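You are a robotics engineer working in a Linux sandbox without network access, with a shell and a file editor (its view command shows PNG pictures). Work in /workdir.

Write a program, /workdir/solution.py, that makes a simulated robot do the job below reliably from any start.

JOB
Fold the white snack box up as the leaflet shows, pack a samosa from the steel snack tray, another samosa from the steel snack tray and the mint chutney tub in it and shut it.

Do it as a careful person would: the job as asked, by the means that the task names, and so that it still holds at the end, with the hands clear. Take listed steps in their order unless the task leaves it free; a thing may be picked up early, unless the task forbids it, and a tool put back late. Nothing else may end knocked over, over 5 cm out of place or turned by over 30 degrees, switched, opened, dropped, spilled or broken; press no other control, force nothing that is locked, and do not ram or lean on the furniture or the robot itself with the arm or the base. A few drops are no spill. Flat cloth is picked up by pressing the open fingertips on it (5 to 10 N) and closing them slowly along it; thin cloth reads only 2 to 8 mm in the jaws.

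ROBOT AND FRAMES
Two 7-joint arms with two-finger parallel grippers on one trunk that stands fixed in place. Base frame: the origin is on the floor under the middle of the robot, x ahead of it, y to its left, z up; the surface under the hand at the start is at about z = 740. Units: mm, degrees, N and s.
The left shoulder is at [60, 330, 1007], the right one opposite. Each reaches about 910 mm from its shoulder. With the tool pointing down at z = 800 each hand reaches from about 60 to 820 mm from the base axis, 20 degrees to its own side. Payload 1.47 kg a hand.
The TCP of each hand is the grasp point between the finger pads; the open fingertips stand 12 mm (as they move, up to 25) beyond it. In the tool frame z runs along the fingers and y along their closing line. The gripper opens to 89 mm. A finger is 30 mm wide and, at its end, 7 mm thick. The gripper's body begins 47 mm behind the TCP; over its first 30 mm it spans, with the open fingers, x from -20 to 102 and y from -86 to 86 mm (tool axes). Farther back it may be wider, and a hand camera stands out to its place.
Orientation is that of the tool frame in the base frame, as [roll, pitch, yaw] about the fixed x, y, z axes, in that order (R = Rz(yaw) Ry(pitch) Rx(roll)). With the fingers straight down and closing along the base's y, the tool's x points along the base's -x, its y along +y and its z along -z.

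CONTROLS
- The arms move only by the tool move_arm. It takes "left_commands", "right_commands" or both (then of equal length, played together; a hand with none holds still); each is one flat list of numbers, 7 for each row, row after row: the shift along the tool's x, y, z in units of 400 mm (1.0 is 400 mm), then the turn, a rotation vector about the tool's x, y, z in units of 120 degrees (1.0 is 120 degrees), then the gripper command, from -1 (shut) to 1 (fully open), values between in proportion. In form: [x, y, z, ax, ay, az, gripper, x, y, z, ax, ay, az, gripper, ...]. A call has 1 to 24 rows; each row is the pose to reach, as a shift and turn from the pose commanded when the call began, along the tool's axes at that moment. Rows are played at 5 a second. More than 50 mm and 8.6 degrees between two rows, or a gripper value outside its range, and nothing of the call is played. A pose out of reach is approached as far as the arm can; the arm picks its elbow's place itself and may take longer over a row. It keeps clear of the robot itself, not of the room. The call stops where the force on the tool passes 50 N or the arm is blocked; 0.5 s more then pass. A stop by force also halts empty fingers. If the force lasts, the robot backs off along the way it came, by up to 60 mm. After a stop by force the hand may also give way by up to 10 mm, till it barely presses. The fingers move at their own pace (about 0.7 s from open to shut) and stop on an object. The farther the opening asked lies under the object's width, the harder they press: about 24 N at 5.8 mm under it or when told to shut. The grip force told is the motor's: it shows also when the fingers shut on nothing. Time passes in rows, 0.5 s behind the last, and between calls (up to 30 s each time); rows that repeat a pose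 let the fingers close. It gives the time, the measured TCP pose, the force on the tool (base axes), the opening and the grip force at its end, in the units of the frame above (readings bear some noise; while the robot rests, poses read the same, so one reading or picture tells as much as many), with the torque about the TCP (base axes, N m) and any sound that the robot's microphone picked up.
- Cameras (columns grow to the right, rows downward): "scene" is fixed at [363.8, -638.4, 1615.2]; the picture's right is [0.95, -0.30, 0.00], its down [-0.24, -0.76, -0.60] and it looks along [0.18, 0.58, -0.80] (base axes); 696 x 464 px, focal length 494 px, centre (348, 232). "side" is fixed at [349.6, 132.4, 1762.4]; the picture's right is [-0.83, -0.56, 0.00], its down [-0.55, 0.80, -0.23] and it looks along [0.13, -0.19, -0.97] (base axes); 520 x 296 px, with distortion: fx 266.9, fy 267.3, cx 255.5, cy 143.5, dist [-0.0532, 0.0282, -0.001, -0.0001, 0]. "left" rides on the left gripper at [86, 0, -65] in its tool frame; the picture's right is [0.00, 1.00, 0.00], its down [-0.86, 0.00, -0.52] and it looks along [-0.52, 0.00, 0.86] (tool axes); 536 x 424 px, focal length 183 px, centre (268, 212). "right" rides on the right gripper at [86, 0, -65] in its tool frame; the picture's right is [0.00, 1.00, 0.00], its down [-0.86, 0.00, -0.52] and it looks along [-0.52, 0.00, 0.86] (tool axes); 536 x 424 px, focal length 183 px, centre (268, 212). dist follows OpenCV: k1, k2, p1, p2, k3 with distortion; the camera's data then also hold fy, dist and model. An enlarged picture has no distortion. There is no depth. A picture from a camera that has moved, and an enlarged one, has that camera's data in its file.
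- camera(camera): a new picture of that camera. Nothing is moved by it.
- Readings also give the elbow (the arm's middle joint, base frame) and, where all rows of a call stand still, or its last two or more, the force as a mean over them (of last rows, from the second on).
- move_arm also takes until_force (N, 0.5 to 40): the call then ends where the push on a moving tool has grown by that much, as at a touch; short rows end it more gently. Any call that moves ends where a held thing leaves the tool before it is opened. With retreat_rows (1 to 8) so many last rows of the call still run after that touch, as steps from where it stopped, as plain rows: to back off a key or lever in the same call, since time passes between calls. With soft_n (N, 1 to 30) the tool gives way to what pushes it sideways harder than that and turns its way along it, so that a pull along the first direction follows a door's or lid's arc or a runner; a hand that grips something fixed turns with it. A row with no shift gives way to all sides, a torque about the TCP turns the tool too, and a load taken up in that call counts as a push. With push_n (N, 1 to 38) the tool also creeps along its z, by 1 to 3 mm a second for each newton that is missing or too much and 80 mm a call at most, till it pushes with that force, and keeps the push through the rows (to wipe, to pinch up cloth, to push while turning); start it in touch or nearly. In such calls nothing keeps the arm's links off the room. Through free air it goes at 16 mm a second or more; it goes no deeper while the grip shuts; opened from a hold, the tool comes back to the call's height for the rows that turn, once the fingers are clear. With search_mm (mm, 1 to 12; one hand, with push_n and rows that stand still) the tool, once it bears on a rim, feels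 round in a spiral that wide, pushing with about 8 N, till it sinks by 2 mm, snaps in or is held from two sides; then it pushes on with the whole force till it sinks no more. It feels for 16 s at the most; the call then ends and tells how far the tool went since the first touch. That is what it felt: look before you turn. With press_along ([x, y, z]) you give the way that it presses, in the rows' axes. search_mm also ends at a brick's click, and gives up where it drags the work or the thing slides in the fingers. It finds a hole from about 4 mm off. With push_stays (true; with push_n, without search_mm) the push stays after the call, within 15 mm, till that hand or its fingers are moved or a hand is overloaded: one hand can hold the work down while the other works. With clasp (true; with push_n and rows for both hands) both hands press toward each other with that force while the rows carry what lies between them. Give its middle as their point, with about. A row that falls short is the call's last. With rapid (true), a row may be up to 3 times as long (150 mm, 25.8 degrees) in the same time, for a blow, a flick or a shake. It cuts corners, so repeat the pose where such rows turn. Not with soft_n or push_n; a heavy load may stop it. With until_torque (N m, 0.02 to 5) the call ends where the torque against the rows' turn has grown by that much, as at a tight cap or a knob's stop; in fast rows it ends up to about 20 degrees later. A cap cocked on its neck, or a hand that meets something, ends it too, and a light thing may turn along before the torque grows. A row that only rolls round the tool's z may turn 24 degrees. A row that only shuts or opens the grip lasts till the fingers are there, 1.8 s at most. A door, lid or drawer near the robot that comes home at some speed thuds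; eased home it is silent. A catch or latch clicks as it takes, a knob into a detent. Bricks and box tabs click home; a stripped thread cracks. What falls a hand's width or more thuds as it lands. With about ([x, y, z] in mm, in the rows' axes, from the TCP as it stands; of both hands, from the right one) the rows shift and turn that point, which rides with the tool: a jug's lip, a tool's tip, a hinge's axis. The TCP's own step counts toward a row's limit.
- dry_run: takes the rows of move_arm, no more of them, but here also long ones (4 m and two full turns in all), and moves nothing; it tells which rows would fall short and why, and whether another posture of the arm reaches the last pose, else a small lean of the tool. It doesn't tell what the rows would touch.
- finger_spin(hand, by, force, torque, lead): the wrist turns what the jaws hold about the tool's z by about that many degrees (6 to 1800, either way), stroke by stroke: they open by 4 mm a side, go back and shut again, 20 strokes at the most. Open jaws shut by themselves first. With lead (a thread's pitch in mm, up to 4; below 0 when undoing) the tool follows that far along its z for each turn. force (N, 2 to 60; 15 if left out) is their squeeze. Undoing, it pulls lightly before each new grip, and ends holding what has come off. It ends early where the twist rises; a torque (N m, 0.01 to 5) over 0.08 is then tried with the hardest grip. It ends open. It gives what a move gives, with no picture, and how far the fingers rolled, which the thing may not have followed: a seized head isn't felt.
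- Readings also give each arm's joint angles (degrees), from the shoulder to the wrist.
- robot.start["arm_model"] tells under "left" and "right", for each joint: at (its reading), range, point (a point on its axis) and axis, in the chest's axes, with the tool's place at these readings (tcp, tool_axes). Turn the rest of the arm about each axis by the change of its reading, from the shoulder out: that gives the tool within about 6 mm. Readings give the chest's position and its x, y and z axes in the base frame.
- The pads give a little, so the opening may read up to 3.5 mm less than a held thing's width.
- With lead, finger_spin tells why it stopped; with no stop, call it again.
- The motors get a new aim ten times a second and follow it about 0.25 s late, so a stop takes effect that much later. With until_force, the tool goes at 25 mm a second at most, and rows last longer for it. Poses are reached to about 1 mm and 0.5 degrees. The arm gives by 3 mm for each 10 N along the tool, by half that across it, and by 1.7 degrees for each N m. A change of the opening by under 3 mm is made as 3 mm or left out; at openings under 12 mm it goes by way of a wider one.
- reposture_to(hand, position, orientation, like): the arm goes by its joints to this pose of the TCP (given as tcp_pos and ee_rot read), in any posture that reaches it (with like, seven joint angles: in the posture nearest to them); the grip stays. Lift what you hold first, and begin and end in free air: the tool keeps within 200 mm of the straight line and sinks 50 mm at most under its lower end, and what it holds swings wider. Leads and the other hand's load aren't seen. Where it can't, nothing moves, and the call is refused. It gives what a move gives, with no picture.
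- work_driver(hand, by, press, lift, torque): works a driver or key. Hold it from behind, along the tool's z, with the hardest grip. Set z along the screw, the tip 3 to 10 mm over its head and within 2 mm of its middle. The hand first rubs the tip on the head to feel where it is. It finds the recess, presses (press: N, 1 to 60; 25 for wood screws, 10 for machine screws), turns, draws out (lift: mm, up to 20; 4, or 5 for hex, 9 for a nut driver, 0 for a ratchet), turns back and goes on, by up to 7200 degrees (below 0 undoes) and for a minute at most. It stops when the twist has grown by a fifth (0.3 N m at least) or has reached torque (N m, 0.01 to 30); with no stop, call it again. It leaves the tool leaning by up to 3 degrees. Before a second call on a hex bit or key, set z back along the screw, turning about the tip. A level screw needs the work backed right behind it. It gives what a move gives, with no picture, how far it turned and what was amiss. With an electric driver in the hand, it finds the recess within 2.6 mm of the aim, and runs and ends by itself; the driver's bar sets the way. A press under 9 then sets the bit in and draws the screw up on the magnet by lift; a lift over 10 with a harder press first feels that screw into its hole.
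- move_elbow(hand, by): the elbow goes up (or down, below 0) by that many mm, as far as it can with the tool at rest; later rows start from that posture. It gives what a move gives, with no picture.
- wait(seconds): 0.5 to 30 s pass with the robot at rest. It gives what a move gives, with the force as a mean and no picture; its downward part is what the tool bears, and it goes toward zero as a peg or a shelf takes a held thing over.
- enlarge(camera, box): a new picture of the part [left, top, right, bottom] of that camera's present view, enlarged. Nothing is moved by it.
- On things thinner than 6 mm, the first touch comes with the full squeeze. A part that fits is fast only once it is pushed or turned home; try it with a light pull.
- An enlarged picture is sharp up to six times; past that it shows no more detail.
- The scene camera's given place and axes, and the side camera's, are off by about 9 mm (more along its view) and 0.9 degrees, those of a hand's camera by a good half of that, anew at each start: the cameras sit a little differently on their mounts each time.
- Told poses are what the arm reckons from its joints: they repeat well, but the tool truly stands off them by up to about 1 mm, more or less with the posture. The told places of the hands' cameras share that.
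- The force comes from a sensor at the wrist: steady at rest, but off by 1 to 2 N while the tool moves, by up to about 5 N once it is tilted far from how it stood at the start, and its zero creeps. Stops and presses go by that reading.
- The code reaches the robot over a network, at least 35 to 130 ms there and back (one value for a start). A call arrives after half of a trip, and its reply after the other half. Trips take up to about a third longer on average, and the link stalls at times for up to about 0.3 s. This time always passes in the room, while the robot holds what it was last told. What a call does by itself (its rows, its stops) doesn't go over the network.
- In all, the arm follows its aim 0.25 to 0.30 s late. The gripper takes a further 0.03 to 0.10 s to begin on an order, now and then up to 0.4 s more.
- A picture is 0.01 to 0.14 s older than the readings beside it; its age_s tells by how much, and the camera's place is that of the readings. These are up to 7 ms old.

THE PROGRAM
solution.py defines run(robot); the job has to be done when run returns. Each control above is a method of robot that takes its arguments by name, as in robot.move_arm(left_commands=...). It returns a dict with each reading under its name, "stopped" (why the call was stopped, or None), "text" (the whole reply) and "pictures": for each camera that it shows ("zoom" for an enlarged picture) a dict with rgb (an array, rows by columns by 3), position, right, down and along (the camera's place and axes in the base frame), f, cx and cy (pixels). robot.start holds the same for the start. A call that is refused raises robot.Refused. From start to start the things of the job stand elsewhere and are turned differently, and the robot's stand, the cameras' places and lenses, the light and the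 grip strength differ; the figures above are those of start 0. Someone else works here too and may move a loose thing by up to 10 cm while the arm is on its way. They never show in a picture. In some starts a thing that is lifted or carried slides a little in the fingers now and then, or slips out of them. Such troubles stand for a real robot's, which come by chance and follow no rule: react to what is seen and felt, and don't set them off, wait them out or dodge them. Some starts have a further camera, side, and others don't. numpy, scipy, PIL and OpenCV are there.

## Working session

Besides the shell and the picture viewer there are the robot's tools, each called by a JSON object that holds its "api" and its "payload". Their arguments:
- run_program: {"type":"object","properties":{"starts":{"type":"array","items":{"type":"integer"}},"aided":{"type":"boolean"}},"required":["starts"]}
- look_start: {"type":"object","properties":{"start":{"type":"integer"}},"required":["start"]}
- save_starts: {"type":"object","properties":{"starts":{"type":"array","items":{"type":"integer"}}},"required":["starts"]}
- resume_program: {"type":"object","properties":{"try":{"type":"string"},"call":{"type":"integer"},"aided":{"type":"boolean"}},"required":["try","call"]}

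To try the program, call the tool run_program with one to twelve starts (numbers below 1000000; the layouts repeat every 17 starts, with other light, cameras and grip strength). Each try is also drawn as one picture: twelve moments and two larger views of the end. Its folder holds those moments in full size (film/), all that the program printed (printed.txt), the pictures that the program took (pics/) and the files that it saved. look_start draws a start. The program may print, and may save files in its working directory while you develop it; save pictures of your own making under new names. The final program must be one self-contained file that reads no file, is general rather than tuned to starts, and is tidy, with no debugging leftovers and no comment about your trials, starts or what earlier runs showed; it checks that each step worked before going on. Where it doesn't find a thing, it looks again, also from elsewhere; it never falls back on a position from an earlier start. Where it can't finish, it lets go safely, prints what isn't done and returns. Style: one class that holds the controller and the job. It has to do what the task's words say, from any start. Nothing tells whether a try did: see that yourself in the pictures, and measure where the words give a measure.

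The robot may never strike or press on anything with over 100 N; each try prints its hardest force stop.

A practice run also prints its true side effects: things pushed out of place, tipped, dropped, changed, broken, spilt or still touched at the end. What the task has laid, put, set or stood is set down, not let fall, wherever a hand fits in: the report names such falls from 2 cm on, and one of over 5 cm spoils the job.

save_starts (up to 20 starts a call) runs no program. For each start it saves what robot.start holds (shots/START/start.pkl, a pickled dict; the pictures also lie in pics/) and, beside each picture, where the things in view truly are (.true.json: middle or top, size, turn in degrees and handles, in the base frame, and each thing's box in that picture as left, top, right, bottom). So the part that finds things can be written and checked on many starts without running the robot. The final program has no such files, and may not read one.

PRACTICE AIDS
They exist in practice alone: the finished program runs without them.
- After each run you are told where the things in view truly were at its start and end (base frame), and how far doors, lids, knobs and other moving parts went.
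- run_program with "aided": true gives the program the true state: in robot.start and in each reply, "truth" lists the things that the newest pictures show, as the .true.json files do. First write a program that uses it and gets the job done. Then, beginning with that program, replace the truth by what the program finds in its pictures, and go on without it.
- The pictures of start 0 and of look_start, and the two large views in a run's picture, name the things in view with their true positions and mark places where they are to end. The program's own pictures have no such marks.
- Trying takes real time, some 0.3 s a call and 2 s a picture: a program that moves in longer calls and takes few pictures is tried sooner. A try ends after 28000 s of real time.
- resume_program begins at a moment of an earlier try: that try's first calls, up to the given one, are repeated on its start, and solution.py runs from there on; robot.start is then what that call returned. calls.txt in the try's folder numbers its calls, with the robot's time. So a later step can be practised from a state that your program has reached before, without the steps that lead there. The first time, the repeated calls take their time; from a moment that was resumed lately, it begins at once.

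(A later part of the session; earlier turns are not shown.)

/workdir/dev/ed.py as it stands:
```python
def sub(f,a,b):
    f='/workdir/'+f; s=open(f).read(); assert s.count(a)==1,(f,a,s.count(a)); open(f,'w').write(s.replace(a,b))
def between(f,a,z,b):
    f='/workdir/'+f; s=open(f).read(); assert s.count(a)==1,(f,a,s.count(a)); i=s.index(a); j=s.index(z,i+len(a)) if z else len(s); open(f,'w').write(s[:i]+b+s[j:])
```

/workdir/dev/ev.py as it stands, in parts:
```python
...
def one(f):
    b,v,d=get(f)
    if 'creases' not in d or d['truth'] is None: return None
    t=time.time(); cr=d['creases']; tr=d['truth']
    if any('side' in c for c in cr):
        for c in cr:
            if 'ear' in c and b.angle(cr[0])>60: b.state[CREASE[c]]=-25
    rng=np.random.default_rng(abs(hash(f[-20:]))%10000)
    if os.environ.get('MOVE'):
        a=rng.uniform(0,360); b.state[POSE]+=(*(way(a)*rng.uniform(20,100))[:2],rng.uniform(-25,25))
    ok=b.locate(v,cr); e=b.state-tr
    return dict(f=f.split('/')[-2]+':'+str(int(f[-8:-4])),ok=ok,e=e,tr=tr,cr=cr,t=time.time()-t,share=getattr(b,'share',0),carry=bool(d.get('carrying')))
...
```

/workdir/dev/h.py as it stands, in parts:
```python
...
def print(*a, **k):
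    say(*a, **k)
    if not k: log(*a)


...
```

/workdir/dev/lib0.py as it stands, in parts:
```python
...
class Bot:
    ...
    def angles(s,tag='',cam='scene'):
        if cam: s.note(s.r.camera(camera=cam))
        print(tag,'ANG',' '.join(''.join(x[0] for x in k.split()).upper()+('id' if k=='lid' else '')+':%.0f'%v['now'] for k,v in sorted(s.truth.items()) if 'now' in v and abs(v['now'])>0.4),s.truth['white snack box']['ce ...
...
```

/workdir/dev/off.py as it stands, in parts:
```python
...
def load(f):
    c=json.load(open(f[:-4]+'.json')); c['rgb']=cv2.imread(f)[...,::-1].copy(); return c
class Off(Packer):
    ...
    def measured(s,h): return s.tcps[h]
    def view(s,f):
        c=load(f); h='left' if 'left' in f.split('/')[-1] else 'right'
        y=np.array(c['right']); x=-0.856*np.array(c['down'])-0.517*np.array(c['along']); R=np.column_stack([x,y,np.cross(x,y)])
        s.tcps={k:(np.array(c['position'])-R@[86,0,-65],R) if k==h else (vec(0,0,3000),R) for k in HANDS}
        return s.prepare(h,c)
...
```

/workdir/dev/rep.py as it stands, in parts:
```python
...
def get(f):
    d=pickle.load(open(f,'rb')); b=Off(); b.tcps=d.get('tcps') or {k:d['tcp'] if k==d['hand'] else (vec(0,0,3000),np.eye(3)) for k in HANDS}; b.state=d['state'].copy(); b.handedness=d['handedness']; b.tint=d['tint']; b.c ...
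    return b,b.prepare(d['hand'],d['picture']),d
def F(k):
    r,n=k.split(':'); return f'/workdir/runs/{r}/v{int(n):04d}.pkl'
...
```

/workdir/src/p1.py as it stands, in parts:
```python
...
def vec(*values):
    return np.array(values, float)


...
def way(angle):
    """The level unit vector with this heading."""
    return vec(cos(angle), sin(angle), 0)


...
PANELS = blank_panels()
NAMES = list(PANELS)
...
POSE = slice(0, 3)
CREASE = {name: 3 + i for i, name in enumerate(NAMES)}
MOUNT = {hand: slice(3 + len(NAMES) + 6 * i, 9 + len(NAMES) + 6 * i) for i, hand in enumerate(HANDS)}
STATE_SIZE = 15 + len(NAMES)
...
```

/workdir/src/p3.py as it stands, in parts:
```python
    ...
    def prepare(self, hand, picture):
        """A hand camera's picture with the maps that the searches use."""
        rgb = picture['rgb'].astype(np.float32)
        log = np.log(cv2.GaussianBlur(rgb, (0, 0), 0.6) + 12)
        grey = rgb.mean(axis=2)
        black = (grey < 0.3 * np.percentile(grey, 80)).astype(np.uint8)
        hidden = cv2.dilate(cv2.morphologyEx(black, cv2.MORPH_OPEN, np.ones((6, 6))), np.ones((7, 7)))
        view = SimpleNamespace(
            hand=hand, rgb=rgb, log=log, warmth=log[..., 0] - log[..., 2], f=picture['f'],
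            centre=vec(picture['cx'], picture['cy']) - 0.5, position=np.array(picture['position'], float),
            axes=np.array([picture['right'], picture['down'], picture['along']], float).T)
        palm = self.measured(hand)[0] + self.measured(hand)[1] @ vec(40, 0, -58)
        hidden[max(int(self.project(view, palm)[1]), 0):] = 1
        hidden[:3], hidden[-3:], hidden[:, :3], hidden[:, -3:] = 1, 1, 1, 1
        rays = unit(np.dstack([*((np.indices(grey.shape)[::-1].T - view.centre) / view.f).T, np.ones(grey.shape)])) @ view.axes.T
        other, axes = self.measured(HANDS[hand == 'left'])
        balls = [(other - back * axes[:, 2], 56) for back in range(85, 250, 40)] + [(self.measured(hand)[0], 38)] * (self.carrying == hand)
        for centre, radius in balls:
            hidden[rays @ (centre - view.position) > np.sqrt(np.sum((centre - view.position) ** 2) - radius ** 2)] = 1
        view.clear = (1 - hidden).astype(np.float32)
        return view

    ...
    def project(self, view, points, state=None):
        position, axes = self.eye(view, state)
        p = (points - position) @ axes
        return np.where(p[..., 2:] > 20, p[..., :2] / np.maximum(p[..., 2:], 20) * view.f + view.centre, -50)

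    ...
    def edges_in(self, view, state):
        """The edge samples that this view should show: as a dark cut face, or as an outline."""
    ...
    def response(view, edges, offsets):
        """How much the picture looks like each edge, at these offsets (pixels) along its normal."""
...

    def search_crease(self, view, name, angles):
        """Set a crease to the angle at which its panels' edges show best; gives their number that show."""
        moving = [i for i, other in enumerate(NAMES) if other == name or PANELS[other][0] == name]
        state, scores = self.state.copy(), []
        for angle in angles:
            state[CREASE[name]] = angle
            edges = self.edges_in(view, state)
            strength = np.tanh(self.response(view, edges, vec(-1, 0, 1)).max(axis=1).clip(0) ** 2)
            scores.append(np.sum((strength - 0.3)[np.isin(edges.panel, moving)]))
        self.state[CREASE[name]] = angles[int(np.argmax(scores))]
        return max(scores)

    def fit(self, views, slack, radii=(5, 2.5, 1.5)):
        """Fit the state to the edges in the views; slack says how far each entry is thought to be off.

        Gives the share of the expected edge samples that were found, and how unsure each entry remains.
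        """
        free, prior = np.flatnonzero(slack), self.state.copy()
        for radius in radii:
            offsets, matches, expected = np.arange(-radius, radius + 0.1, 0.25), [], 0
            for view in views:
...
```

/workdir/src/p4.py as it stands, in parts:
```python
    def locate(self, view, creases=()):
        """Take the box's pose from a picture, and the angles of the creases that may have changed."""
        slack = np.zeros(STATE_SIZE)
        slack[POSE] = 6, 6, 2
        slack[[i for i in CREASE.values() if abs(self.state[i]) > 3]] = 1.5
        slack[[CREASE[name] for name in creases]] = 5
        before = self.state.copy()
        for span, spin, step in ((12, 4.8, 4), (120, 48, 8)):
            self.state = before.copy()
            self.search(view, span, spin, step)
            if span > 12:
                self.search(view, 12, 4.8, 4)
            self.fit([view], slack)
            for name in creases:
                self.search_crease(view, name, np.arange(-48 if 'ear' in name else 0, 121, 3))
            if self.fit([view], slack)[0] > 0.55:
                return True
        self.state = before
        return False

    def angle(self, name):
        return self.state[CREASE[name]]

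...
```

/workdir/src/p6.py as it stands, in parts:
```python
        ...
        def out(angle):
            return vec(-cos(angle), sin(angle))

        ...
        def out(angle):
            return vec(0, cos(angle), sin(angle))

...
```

View /workdir/v/a.png

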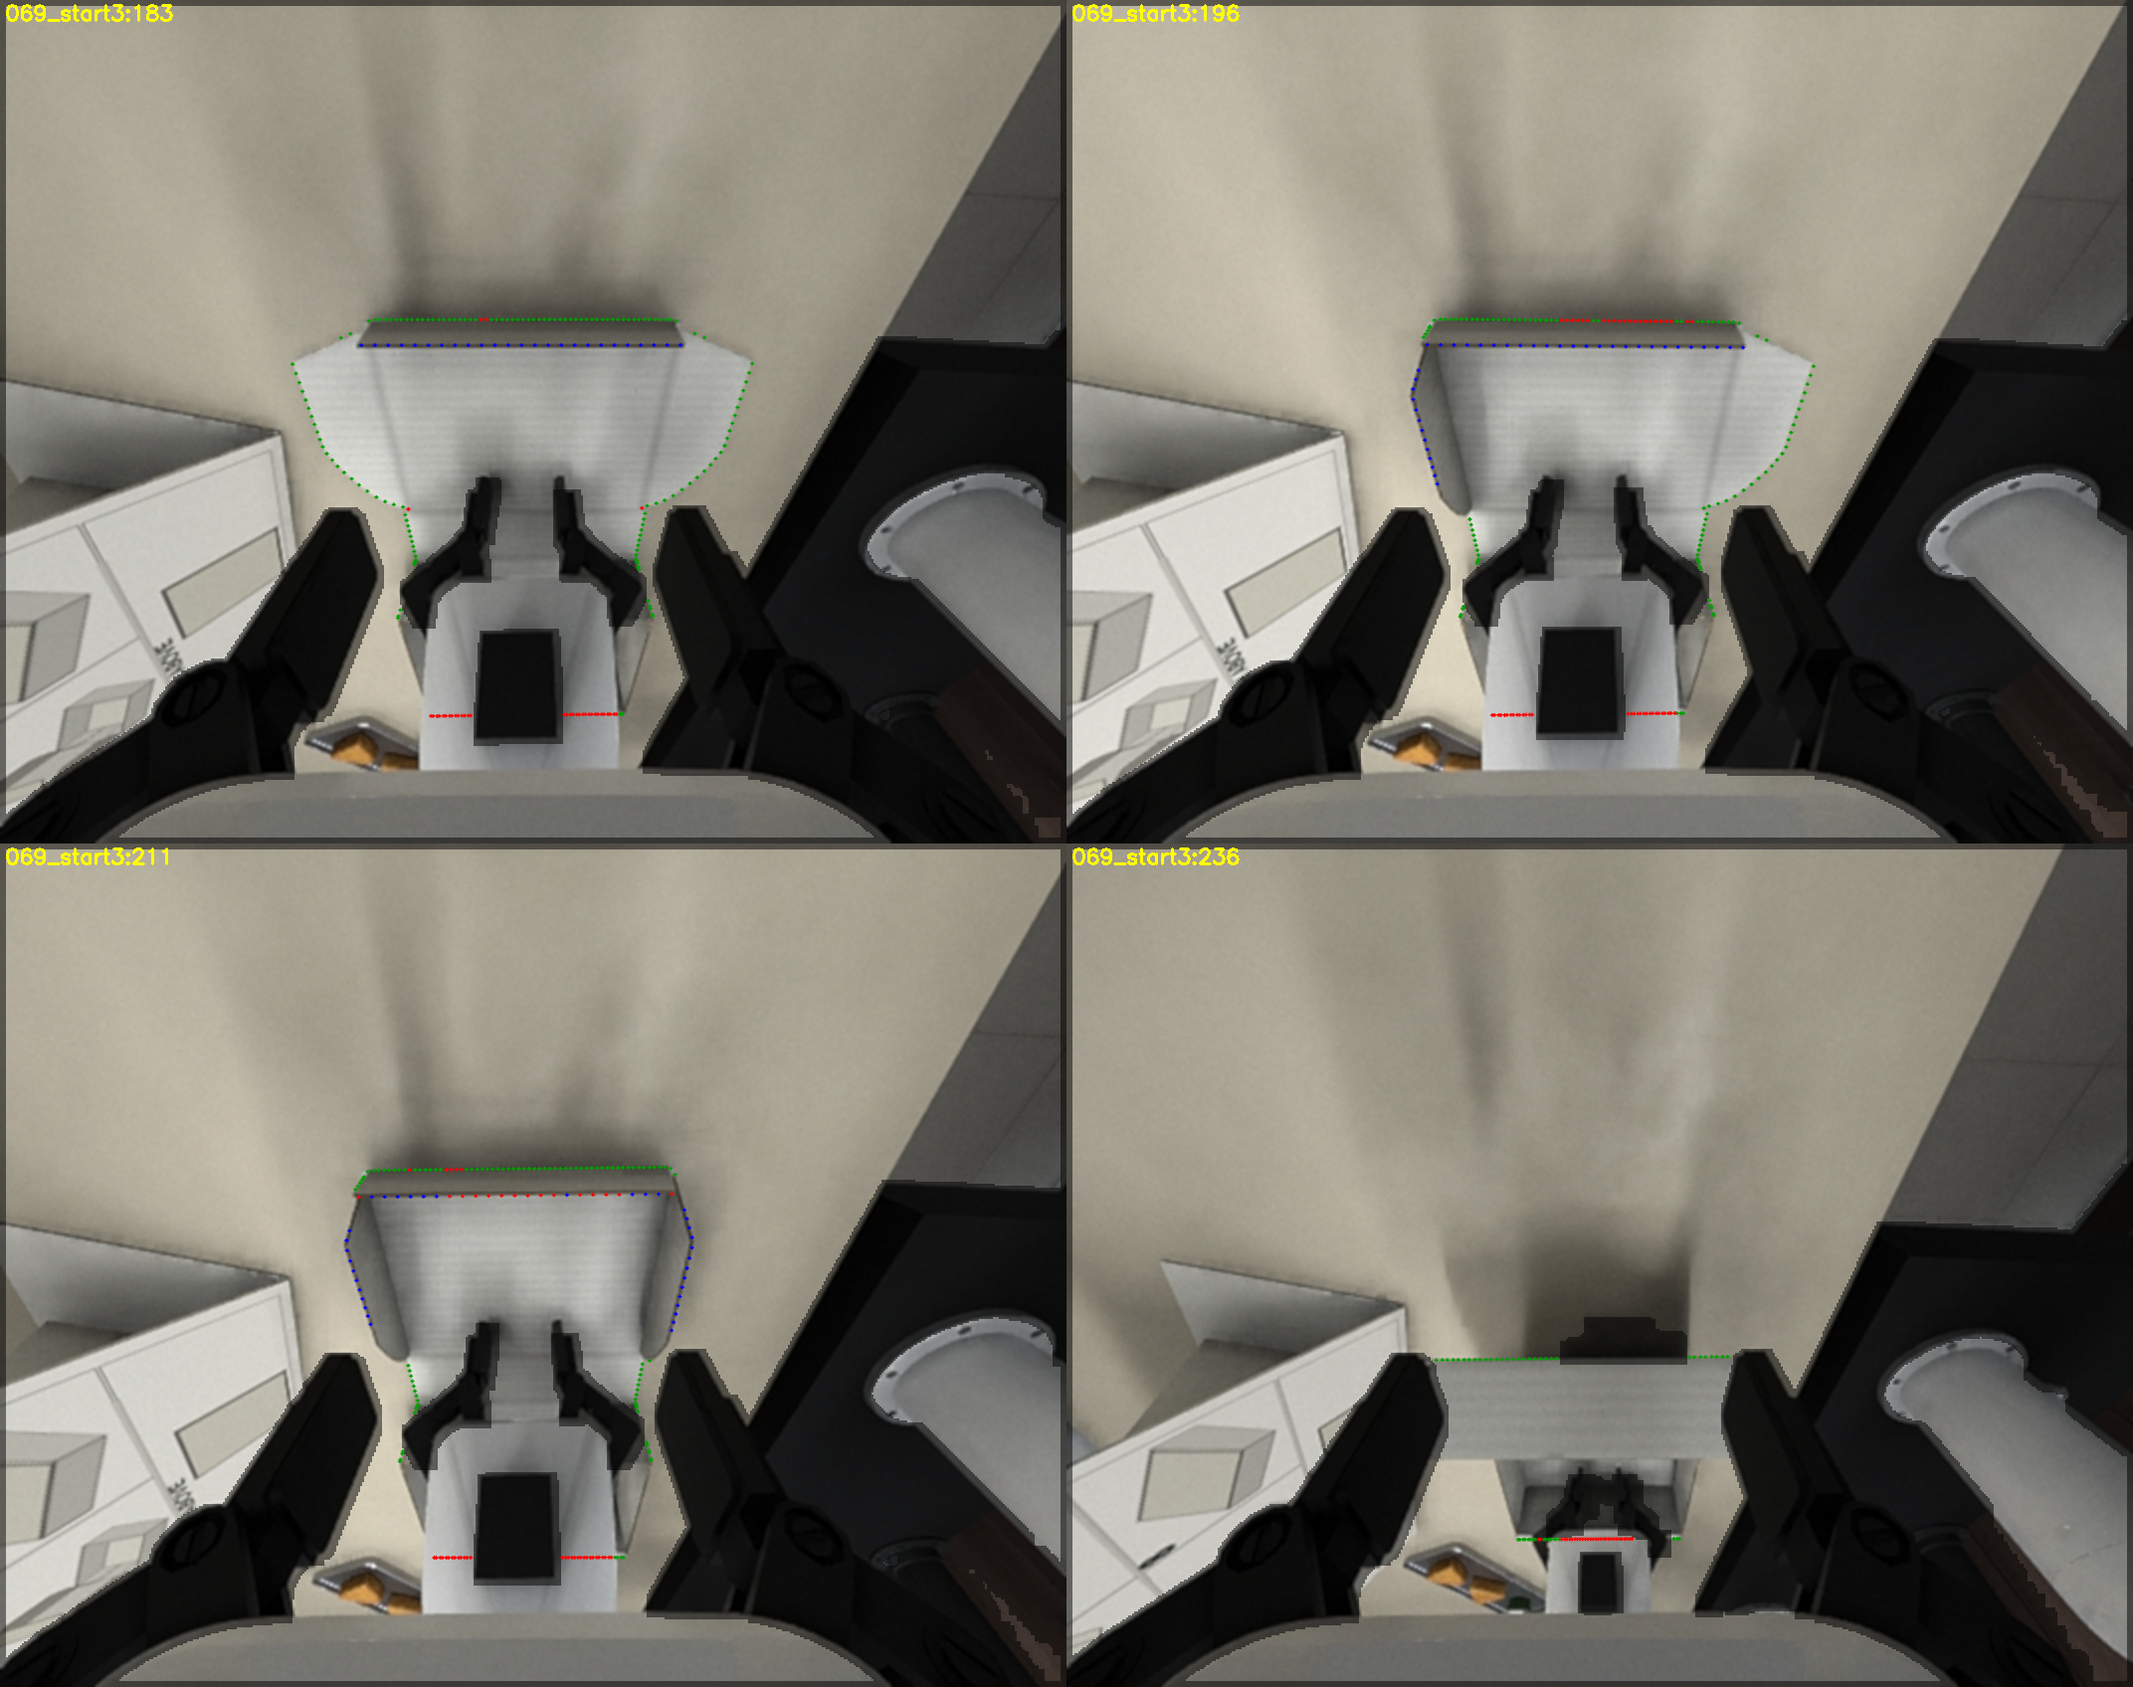

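```bash
cd /workdir/dev; cat > t5.py <<'E'
from rep import *
for k in sys.argv[1:]:
    b,v,d=get(F(k)); name=d['creases'][0]; b.state=d['truth'].copy()
    sl=np.zeros(STATE_SIZE); sl[POSE]=1,1,.5; print(k,name,b.angle(name),b.fit([v],sl)[0])
    i=NAMES.index(name); out=[]
    for a in np.arange(75,125,3):
        st=b.state.copy(); st[CREASE[name]]=a; e=b.edges_in(v,st); m=e.panel==i
        s=np.tanh(b.response(v,e,vec(-1,0,1)).max(axis=1).clip(0)**2)
        out.append(f'{a}: {(m&e.dark).sum()}d {(s-.3)[m&e.dark].sum():.0f} {(m&~e.dark).sum()}o {(s-.3)[m&~e.dark].sum():.0f}')
    print(' | '.join(out))
E
python3 t5.py 070_start10:201 070_start10:216 070_start10:61;  python3 rep.py true 2 070_start10:201 070_start10:61 070_start10:21 070_start10:113
```

```text
070_start10:201 far wing 96.8 0.9803921568627451
75: 0d 0 4o 2 | 78: 3d -1 2o 1 | 81: 5d -2 2o 1 | 84: 7d -2 2o 1 | 87: 9d -3 1o 1 | 90: 11d -3 1o 1 | 93: 13d -4 0o 0 | 96: 13d 9 0o 0 | 99: 13d 9 0o 0 | 102: 14d -4 0o 0 | 105: 14d -4 0o 0 | 108: 14d -4 0o 0 | 111: 14d -0 1o 1 | 114: 14d 1 23o 16 | 117: 14d -4 7o 5 | 120: 14d -4 2o 1 | 123: 14d -4 1o 1
070_start10:216 near wing 88.7 0.978494623655914
75: 6d -2 3o 2 | 78: 8d -2 2o 1 | 81: 11d -3 1o 1 | 84: 13d -4 2o 1 | 87: 14d 10 0o 0 | 90: 14d 10 0o 0 | 93: 15d -3 0o 0 | 96: 15d -4 0o 0 | 99: 15d -4 0o 0 | 102: 15d -4 0o 0 | 105: 15d -4 1o 1 | 108: 15d 5 23o 16 | 111: 15d -2 6o 4 | 114: 15d -4 2o 1 | 117: 15d -4 1o 1 | 120: 15d -4 7o 5 | 123: 15d -4 17o 11
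070_start10:61 near side 90.6 0.9661016949152542
75: 0d 0 8o 3 | 78: 0d 0 7o 3 | 81: 2d -1 6o 2 | 84: 4d -1 6o 3 | 87: 5d -1 6o 2 | 90: 5d 3 6o 3 | 93: 5d -0 0o 0 | 96: 5d -2 0o 0 | 99: 7d -2 0o 0 | 102: 10d -3 2o -0 | 105: 10d -3 1o -0 | 108: 10d -3 0o 0 | 111: 10d -3 0o 0 | 114: 10d 2 22o 15 | 117: 10d -3 0o 0 | 120: 10d -3 0o 0 | 123: 9d -3 0o 0
070_start10:201 0.9803921568627451
070_start10:61 0.9661016949152542
070_start10:21 0.0
070_start10:113 0.0
```

View /workdir/v/a.png

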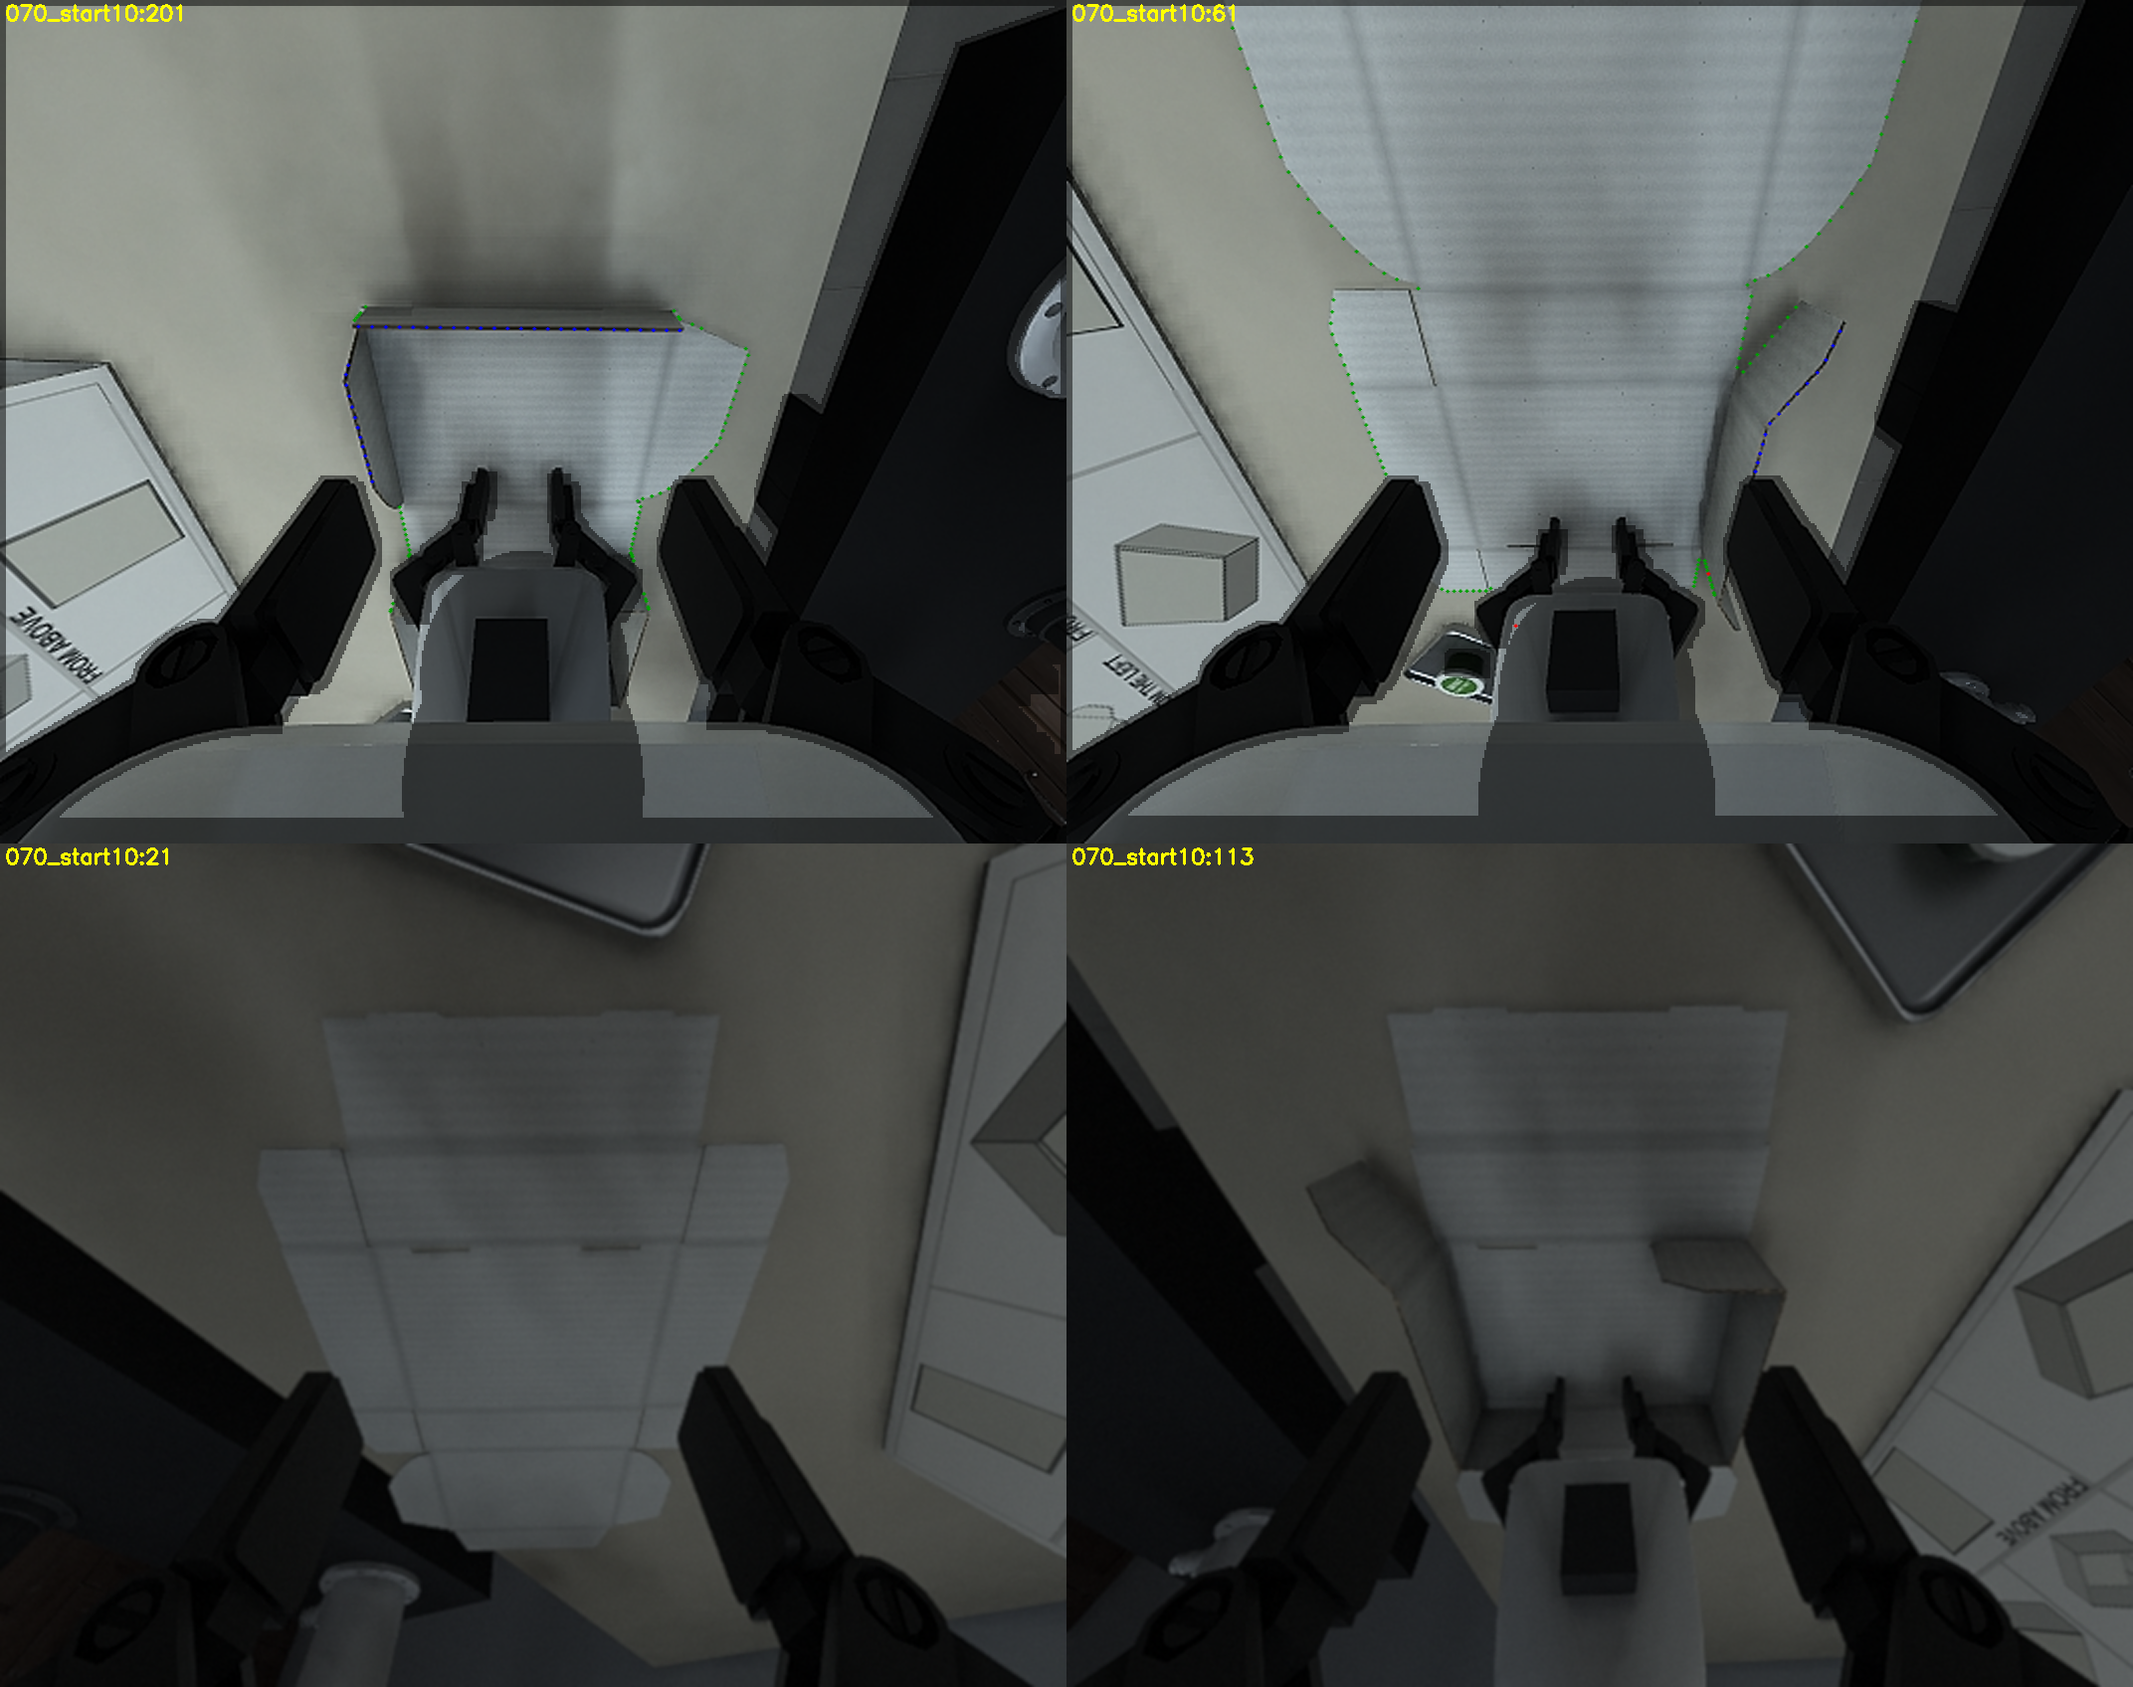

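```bash
cd /workdir/dev; cat > /tmp/e.py <<'E'
import sys; sys.path.insert(0,'/workdir/dev')
from ed import *
sub('src/p3.py','''        palm = self.measured(hand)[0] + self.measured(hand)[1] @ vec(40, 0, -58)
        hidden[max(int(self.project(view, palm)[1]), 0):] = 1
        hidden[:3], hidden[-3:], hidden[:, :3], hidden[:, -3:] = 1, 1, 1, 1
''','''        hidden[:3], hidden[int(view.centre[1] + 0.8 * view.f):], hidden[:, :3], hidden[:, -3:] = 1, 1, 1, 1
''')
between('src/p3.py','    def search_crease(','    def fit(','''    def search_crease(self, view, name, angles):
        """Set a crease to the angle at which the edges that swing with it show best."""
        _, hinge, away, _ = PANELS[name]
        family = [name]
        for other in NAMES:
            family += [other] * (PANELS[other][0] in family)
        state, scores = self.state.copy(), []
        for angle in angles:
            state[CREASE[name]] = angle
            edges = self.edges_in(view, state)
            swinging = np.isin(edges.panel, [NAMES.index(other) for other in family]) & ((edges.flat - vec(*hinge, 0)) @ way(away) > 8)
            strength = np.tanh(self.response(view, edges, vec(-1, 0, 1)).max(axis=1).clip(0) ** 2)
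            scores.append(np.sum(strength[swinging] - 0.3) - 0.02 * abs(angle - self.angle(name)))
        self.state[CREASE[name]] = angles[int(np.argmax(scores))]

''')
between('src/p4.py','        before = self.state.copy()','    def angle(','''        before, fits = self.state.copy(), []
        for searches in ([], [(16, 6.4, 4)], [(120, 48, 8), (12, 4.8, 4)]):
            self.state = before.copy()
            for search in searches:
                self.search(view, *search)
            self.fit([view], slack * [i not in [CREASE[name] for name in creases] for i in range(STATE_SIZE)])
            for name in creases:
                self.search_crease(view, name, np.arange(-48 if 'ear' in name else 0, 121, 3))
            fits.append((self.fit([view], slack)[0], self.state))
            if fits[-1][0] > 0.8:
                break
        share, state = max(fits, key=lambda fit: fit[0])
        self.share = share
        self.state = state if share > 0.55 else before
        return share > 0.55

''')
E
python3 /tmp/e.py; time python3 ev.py '070_*'
```

```text
415 failed 2 time 0.6477354066917695 4.652268409729004
pose mean [-0.18  0.43 -0.01] sd [1.09 2.51 0.37] max [15.23 28.96  2.94]
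front wall      up     25 med  -0.6 p90  26.3 min -27.4 max   0.7
inner wall      up     10 med   2.7 p90   3.9 min  -1.2 max   7.1
back wall       up      8 med   0.8 p90   2.0 min  -1.6 max   2.5
lid             up      8 med  -2.3 p90  12.8 min  -7.8 max  27.5
flap            flat    8 med  -2.5 p90   2.2 min  -3.5 max   0.6
flap            up      8 med  -1.8 p90   0.4 min  -2.7 max  -1.6
near side       flat   12 med  -0.3 p90   0.4 min  -1.4 max   0.1
near side       up     14 med -123.9 p90  88.8 min -126.7 max   0.2
near wing       flat    8 med  -1.3 p90   0.8 min  -1.6 max  -0.3
near wing       up     27 med   0.4 p90   0.6 min -76.9 max   1.3
near back ear   flat   12 med   1.0 p90   0.6 min   0.5 max   1.8
near back ear   up     36 med  -0.2 p90  30.4 min  -2.9 max  39.7
near front ear  flat   12 med   0.3 p90   0.9 min  -0.7 max   1.2
near front ear  up     36 med   0.7 p90  48.6 min  -8.1 max  54.9
far side        flat   14 med  -0.0 p90   0.5 min  -0.7 max   0.5
far side        up     11 med   0.6 p90   0.4 min   0.1 max   0.9
far wing        flat    8 med  -1.3 p90   1.2 min  -2.8 max  -1.0
far wing        up      8 med   1.1 p90   0.7 min   0.7 max   2.5
far back ear    flat   14 med   1.1 p90   0.3 min   0.7 max   1.4
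far back ear    up     33 med  -0.0 p90   0.9 min  -1.2 max   1.1
far front ear   flat   14 med  -0.1 p90   0.6 min  -0.6 max   0.6
far front ear   up     33 med  -0.1 p90   4.9 min -12.0 max  16.9
070_start0:72  [-0.4  0.5  0.3] NS:91(-126) ('near side',) 0.81 
070_start10:21  [ 0.9  2.3 -0.4] () 1.00 
070_start10:61  [0.4 1.  0.5] NS:91(-127) ('near side',) 0.83 
070_start10:113  [ 0.4  2.4 -0.1] ('far front ear',) 0.90 
070_start10:115  [ 0.4  2.5 -0.1] ('near front ear',) 0.89 
070_start10:123  [ 0.8  2.3 -0. ] ('near front ear',) 0.89 
070_start10:125  [ 0.7  2.4 -0.1] () 0.89 
070_start10:164 FAILED [-1.  0.  0.] ('front wall',) 0.53 
070_start10:291  [ 0.6  2.4 -0.1] ('back wall',) 0.90 
070_start10:294  [0.5 2.5 0.5] () 0.91 
070_start10:308  [-3.2  1.   0.1] () 0.70 carry
070_start10:324  [0.4 4.1 0. ] () 0.90 carry
070_start10:377  [-15.2 -28.6  -0.4] () 0.80 
070_start10:396  [ 0.6  2.4 -0.1] lid:65(+28) ('lid',) 0.92 
070_start10:403  [ 0.8 -1.4 -2.9] () 0.72 
070_start10:422 FAILED [ 8. 24.  0.] lid:66(+25) ('lid',) 0.12 
070_start11:50  [-0.4 -0.6  0.4] NS:90(-116) ('near side',) 0.82 
070_start12:59  [0.3 0.4 0.3] NS:91(-123) ('near side',) 0.83 
070_start12:167  [ 0.8  5.2 -0.1] front:90(-26) ('front wall',) 0.75 
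070_start12:279  [0.3 2.7 0.1] () 0.95 carry
070_start13:59  [-0.6  1.4  0.1] NS:90(-117) ('near side',) 0.79 
070_start13:170  [-0.9  3.2 -0.2] front:90(-27) ('front wall',) 0.76 
070_start13:238  [-1.   2.3 -0.2] ('near wing',) 0.97 
070_start13:256  [-0.1  2.3 -0.3] ('near wing',) 0.96 
070_start14:60  [ 0.1  1.7 -0.1] NS:91(-123) ('near side',) 0.84 
070_start14:119  [-0.4  2.6 -0.3] NFE:-31(-8) ('near front ear',) 0.83 
070_start14:168  [1.7 4.2 0. ] front:90(-26) ('front wall',) 0.55 
070_start14:224  [ 2.6 -2.4  0.8] () 0.82 
070_start14:264  [-2.7  0.3  0.9] () 0.77 carry
070_start14:280  [-0.7  3.2  0. ] () 0.84 carry
070_start14:337  [-1.9 -0.6 -2.1] lid:91(-7) ('lid',) 0.82 
070_start15:49  [-0.9  2.   0.1] NS:90(-126) ('near side',) 0.81 
070_start15:160  [-0.2  4.  -0.1] front:90(-27) ('front wall',) 0.76 
070_start15:259  [ -0.6 -29.    0.5] () 0.77 
070_start15:291  [-2.8 -1.1  0.4] () 0.75 carry
070_start16:21  [-1.   4.7  0.4] () 0.98 
070_start16:32  [-1.2  5.3 -0.5] () 0.97 
070_start16:55  [-0.5 -0.5  0.2] NS:90(-122) ('near side',) 0.86 
070_start16:104  [-0.9  4.4  0.1] ('far front ear',) 0.87 
070_start16:112  [-1.3  3.1  0.2] ('far front ear',) 0.87 
070_start16:114  [-1.2  3.1  0.1] ('near front ear',) 0.84 
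070_start16:122  [-0.7  4.   0.2] ('near front ear',) 0.84 
070_start16:124  [-0.8  3.9  0.2] () 0.86 
070_start16:139  [-2.2  2.9  0. ] ('front wall',) 0.95 
070_start16:164  [-1.1  7.   0.1] front:90(-27) ('front wall',) 0.56 
070_start16:168  [-0.5  3.7 -0.2] () 0.95 
070_start16:232  [-1.5  4.   0.2] () 0.95 
070_start16:255  [-1.4  3.8  0.6] ('back wall',) 0.93 
070_start16:258  [-1.3  3.4  0.6] () 0.95 
70 listed
real	2m22.960s
user	4m34.724s
sys	0m3.633s
```

```bash
cd /workdir/dev; sed -i "s/if 'ear' in c and/if c.endswith(' ear') and/" ev.py; sed -i "s/-48 if 'ear' in name else 0/-48 if name.endswith(' ear') else 0/" ../src/p4.py; cat > t6.py <<'E'
from rep import *
for r in sorted(glob.glob('/workdir/runs/070_*')):
    fs=sorted(glob.glob(r+'/v*.pkl'))
    ck=pickle.load(open(r+'/ck_sides.pkl','rb')); 
    G=[get(f) for f in fs[:8]]; V=[g[1] for g in G]; b=G[-1][0]; tr=G[-1][2]['truth']
    b.state=ck['state'].copy(); b.state[3:]=0; b.state[POSE]+=3,-3,1
    sl=np.zeros(STATE_SIZE); sl[POSE]=20,20,5; sl[MOUNT['left']]=sl[MOUNT['right']]=5,5,8,.6,.6,.6
    sh,do=b.fit(V,sl,(12,8,5,2.5,1.5))
    print(r[-7:],'%.2f'%sh,(b.state-tr)[POSE],'then',(ck['state']-tr)[POSE],b.state[-12:].round(1),(ck['state']-b.state)[-12:].round(1),[round(b.fit([v],sl*1e-3,(1.5,))[0],2) for v in V])
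E
python3 t6.py
```

```text
_start0 0.98 [-0.41  0.15 -0.39] then [-0.41  0.14 -0.39] [-0.6  0.6 -7.6 -0.2 -0.3 -0.3  6.1 -0.7  9.9  0.3 -0.3  1.2] [-0.  0. -0.  0.  0.  0. -0. -0. -0. -0.  0. -0.] [np.float64(0.98), np.float64(0.98), np.float64(0.97), np.float64(0.99), np.float64(0.97), np.float64(1.0), np.float64(0.95), np.float64(0.98)]
start10 0.99 [ 0.27  0.97 -0.36] then [ 0.28  0.97 -0.36] [ 4.  -4.8 11.8 -0.2  0.3  0.6  3.   6.3  1.8 -0.   0.7 -0.2] [ 0.   0.  -0.1  0.  -0.   0.  -0.  -0.  -0.  -0.  -0.   0. ] [np.float64(1.0), np.float64(0.99), np.float64(0.99), np.float64(0.98), np.float64(0.99), np.float64(0.99), np.float64(1.0), np.float64(0.98)]
start11 1.00 [ 0.1  -0.12 -0.39] then [ 0.11 -0.1  -0.4 ] [ 0.4  0.9  2.9 -0.1  0.1  0.4  2.3 -2.1 19.8  0.3 -0.  -0.1] [-0.   0.1 -0.1  0.   0.   0.  -0.  -0.   0.  -0.  -0.   0. ] [np.float64(1.0), np.float64(1.0), np.float64(1.0), np.float64(1.0), np.float64(0.99), np.float64(1.0), np.float64(1.0), np.float64(0.99)]
start12 0.99 [0.88 0.21 0.23] then [0.89 0.22 0.23] [-4.8 -1.3 -1.3 -0.1  0.1 -0.2  0.4  1.9 -2.8  0.1  0.6 -0. ] [ 0.  -0.  -0.  -0.  -0.  -0.   0.  -0.1 -0.  -0.  -0.   0. ] [np.float64(1.0), np.float64(0.99), np.float64(0.97), np.float64(0.99), np.float64(0.96), np.float64(1.0), np.float64(1.0), np.float64(1.0)]
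start13 0.98 [-0.47  0.88 -0.54] then [-0.48  0.89 -0.54] [-2.4  1.9 -2.5  0.5  0.1 -0.  -2.3 -2.8 11.7 -0.1 -0.4  0.4] [ 0.  0. -0.  0. -0.  0.  0.  0.  0.  0. -0. -0.] [np.float64(0.99), np.float64(0.98), np.float64(0.93), np.float64(0.98), np.float64(0.98), np.float64(1.0), np.float64(0.98), np.float64(0.98)]
start14 0.99 [ 0.28  0.86 -0.18] then [ 0.28  0.86 -0.18] [ 6.7 -0.2 -3.6  0.3 -0.4 -0.3 -2.1  1.7 -6.6  0.  -0.1 -0.2] [ 0. -0.  0. -0. -0. -0. -0.  0.  0.  0.  0.  0.] [np.float64(1.0), np.float64(0.99), np.float64(0.99), np.float64(0.99), np.float64(0.98), np.float64(1.0), np.float64(1.0), np.float64(0.99)]
start15 1.00 [-0.63  0.59  0.42] then [-0.63  0.6   0.42] [ 0.   3.4 -1.3  0.2 -0.1  0.2 -3.4  4.6 -4.5  0.5  0.4  0.1] [ 0.   0.1 -0.   0.  -0.   0.  -0.  -0.1 -0.  -0.   0.  -0. ] [np.float64(1.0), np.float64(1.0), np.float64(1.0), np.float64(1.0), np.float64(0.99), np.float64(1.0), np.float64(1.0), np.float64(1.0)]
start16 0.96 [-0.37 -0.7   0.35] then [-0.38 -0.71  0.34] [-4.3 -6.5  6.5 -0.1  0.2  0.5  2.2 -2.9  8.  -0.   0.2 -0.1] [-0.1 -0.1 -0.  -0.   0.   0.  -0.   0.   0.   0.   0.  -0. ] [np.float64(1.0), np.float64(0.99), np.float64(0.57), np.float64(0.99), np.float64(0.97), np.float64(1.0), np.float64(1.0), np.float64(0.99)]
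_start2 0.96 [-0.66 -0.29 -0.17] then [-0.66 -0.28 -0.17] [-1.9  0.8 -7.9  0.2 -0.2  0.1 -1.3  1.4 -4.9  0.2  0.3  0.3] [-0.   0.   0.   0.   0.   0.   0.1  0.   0.   0.  -0.  -0. ] [np.float64(0.97), np.float64(0.94), np.float64(0.85), np.float64(0.99), np.float64(0.99), np.float64(0.94), np.float64(0.94), np.float64(0.98)]
_start6 0.96 [ 0.01 -1.08 -0.24] then [ 0.01 -1.09 -0.24] [ 2.5 -0.4 -1.2 -0.3 -0.5 -0.7  1.3  0.6  2.3 -0.2  0.2 -0.4] [-0. -0. -0. -0.  0.  0.  0. -0. -0. -0.  0. -0.] [np.float64(1.0), np.float64(0.99), np.float64(0.66), np.float64(0.97), np.float64(0.99), np.float64(0.99), np.float64(0.98), np.float64(0.99)]
_start7 0.99 [-0.18  0.52 -0.53] then [-0.18  0.5  -0.53] [-1.4 -4.7 -0.7 -0.1 -0.6 -0.3  4.7  6.5 13.8  0.3 -0.2  0.2] [-0.  0. -0.  0.  0.  0. -0.  0. -0.  0.  0.  0.] [np.float64(0.99), np.float64(1.0), np.float64(0.96), np.float64(0.99), np.float64(0.99), np.float64(0.99), np.float64(0.95), np.float64(0.99)]
_start9 0.95 [ 0.31  0.48 -0.19] then [ 0.32  0.48 -0.2 ] [-0.2  0.2  6.6 -0.5 -0.2  0.1 -0.3 -3.   1.  -0.3 -0.7 -0.4] [ 0.  0. -0.  0. -0.  0. -0.  0.  0.  0.  0. -0.] [np.float64(1.0), np.float64(0.95), np.float64(0.87), np.float64(1.0), np.float64(0.96), np.float64(1.0), np.float64(0.86), np.float64(0.98)]
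```

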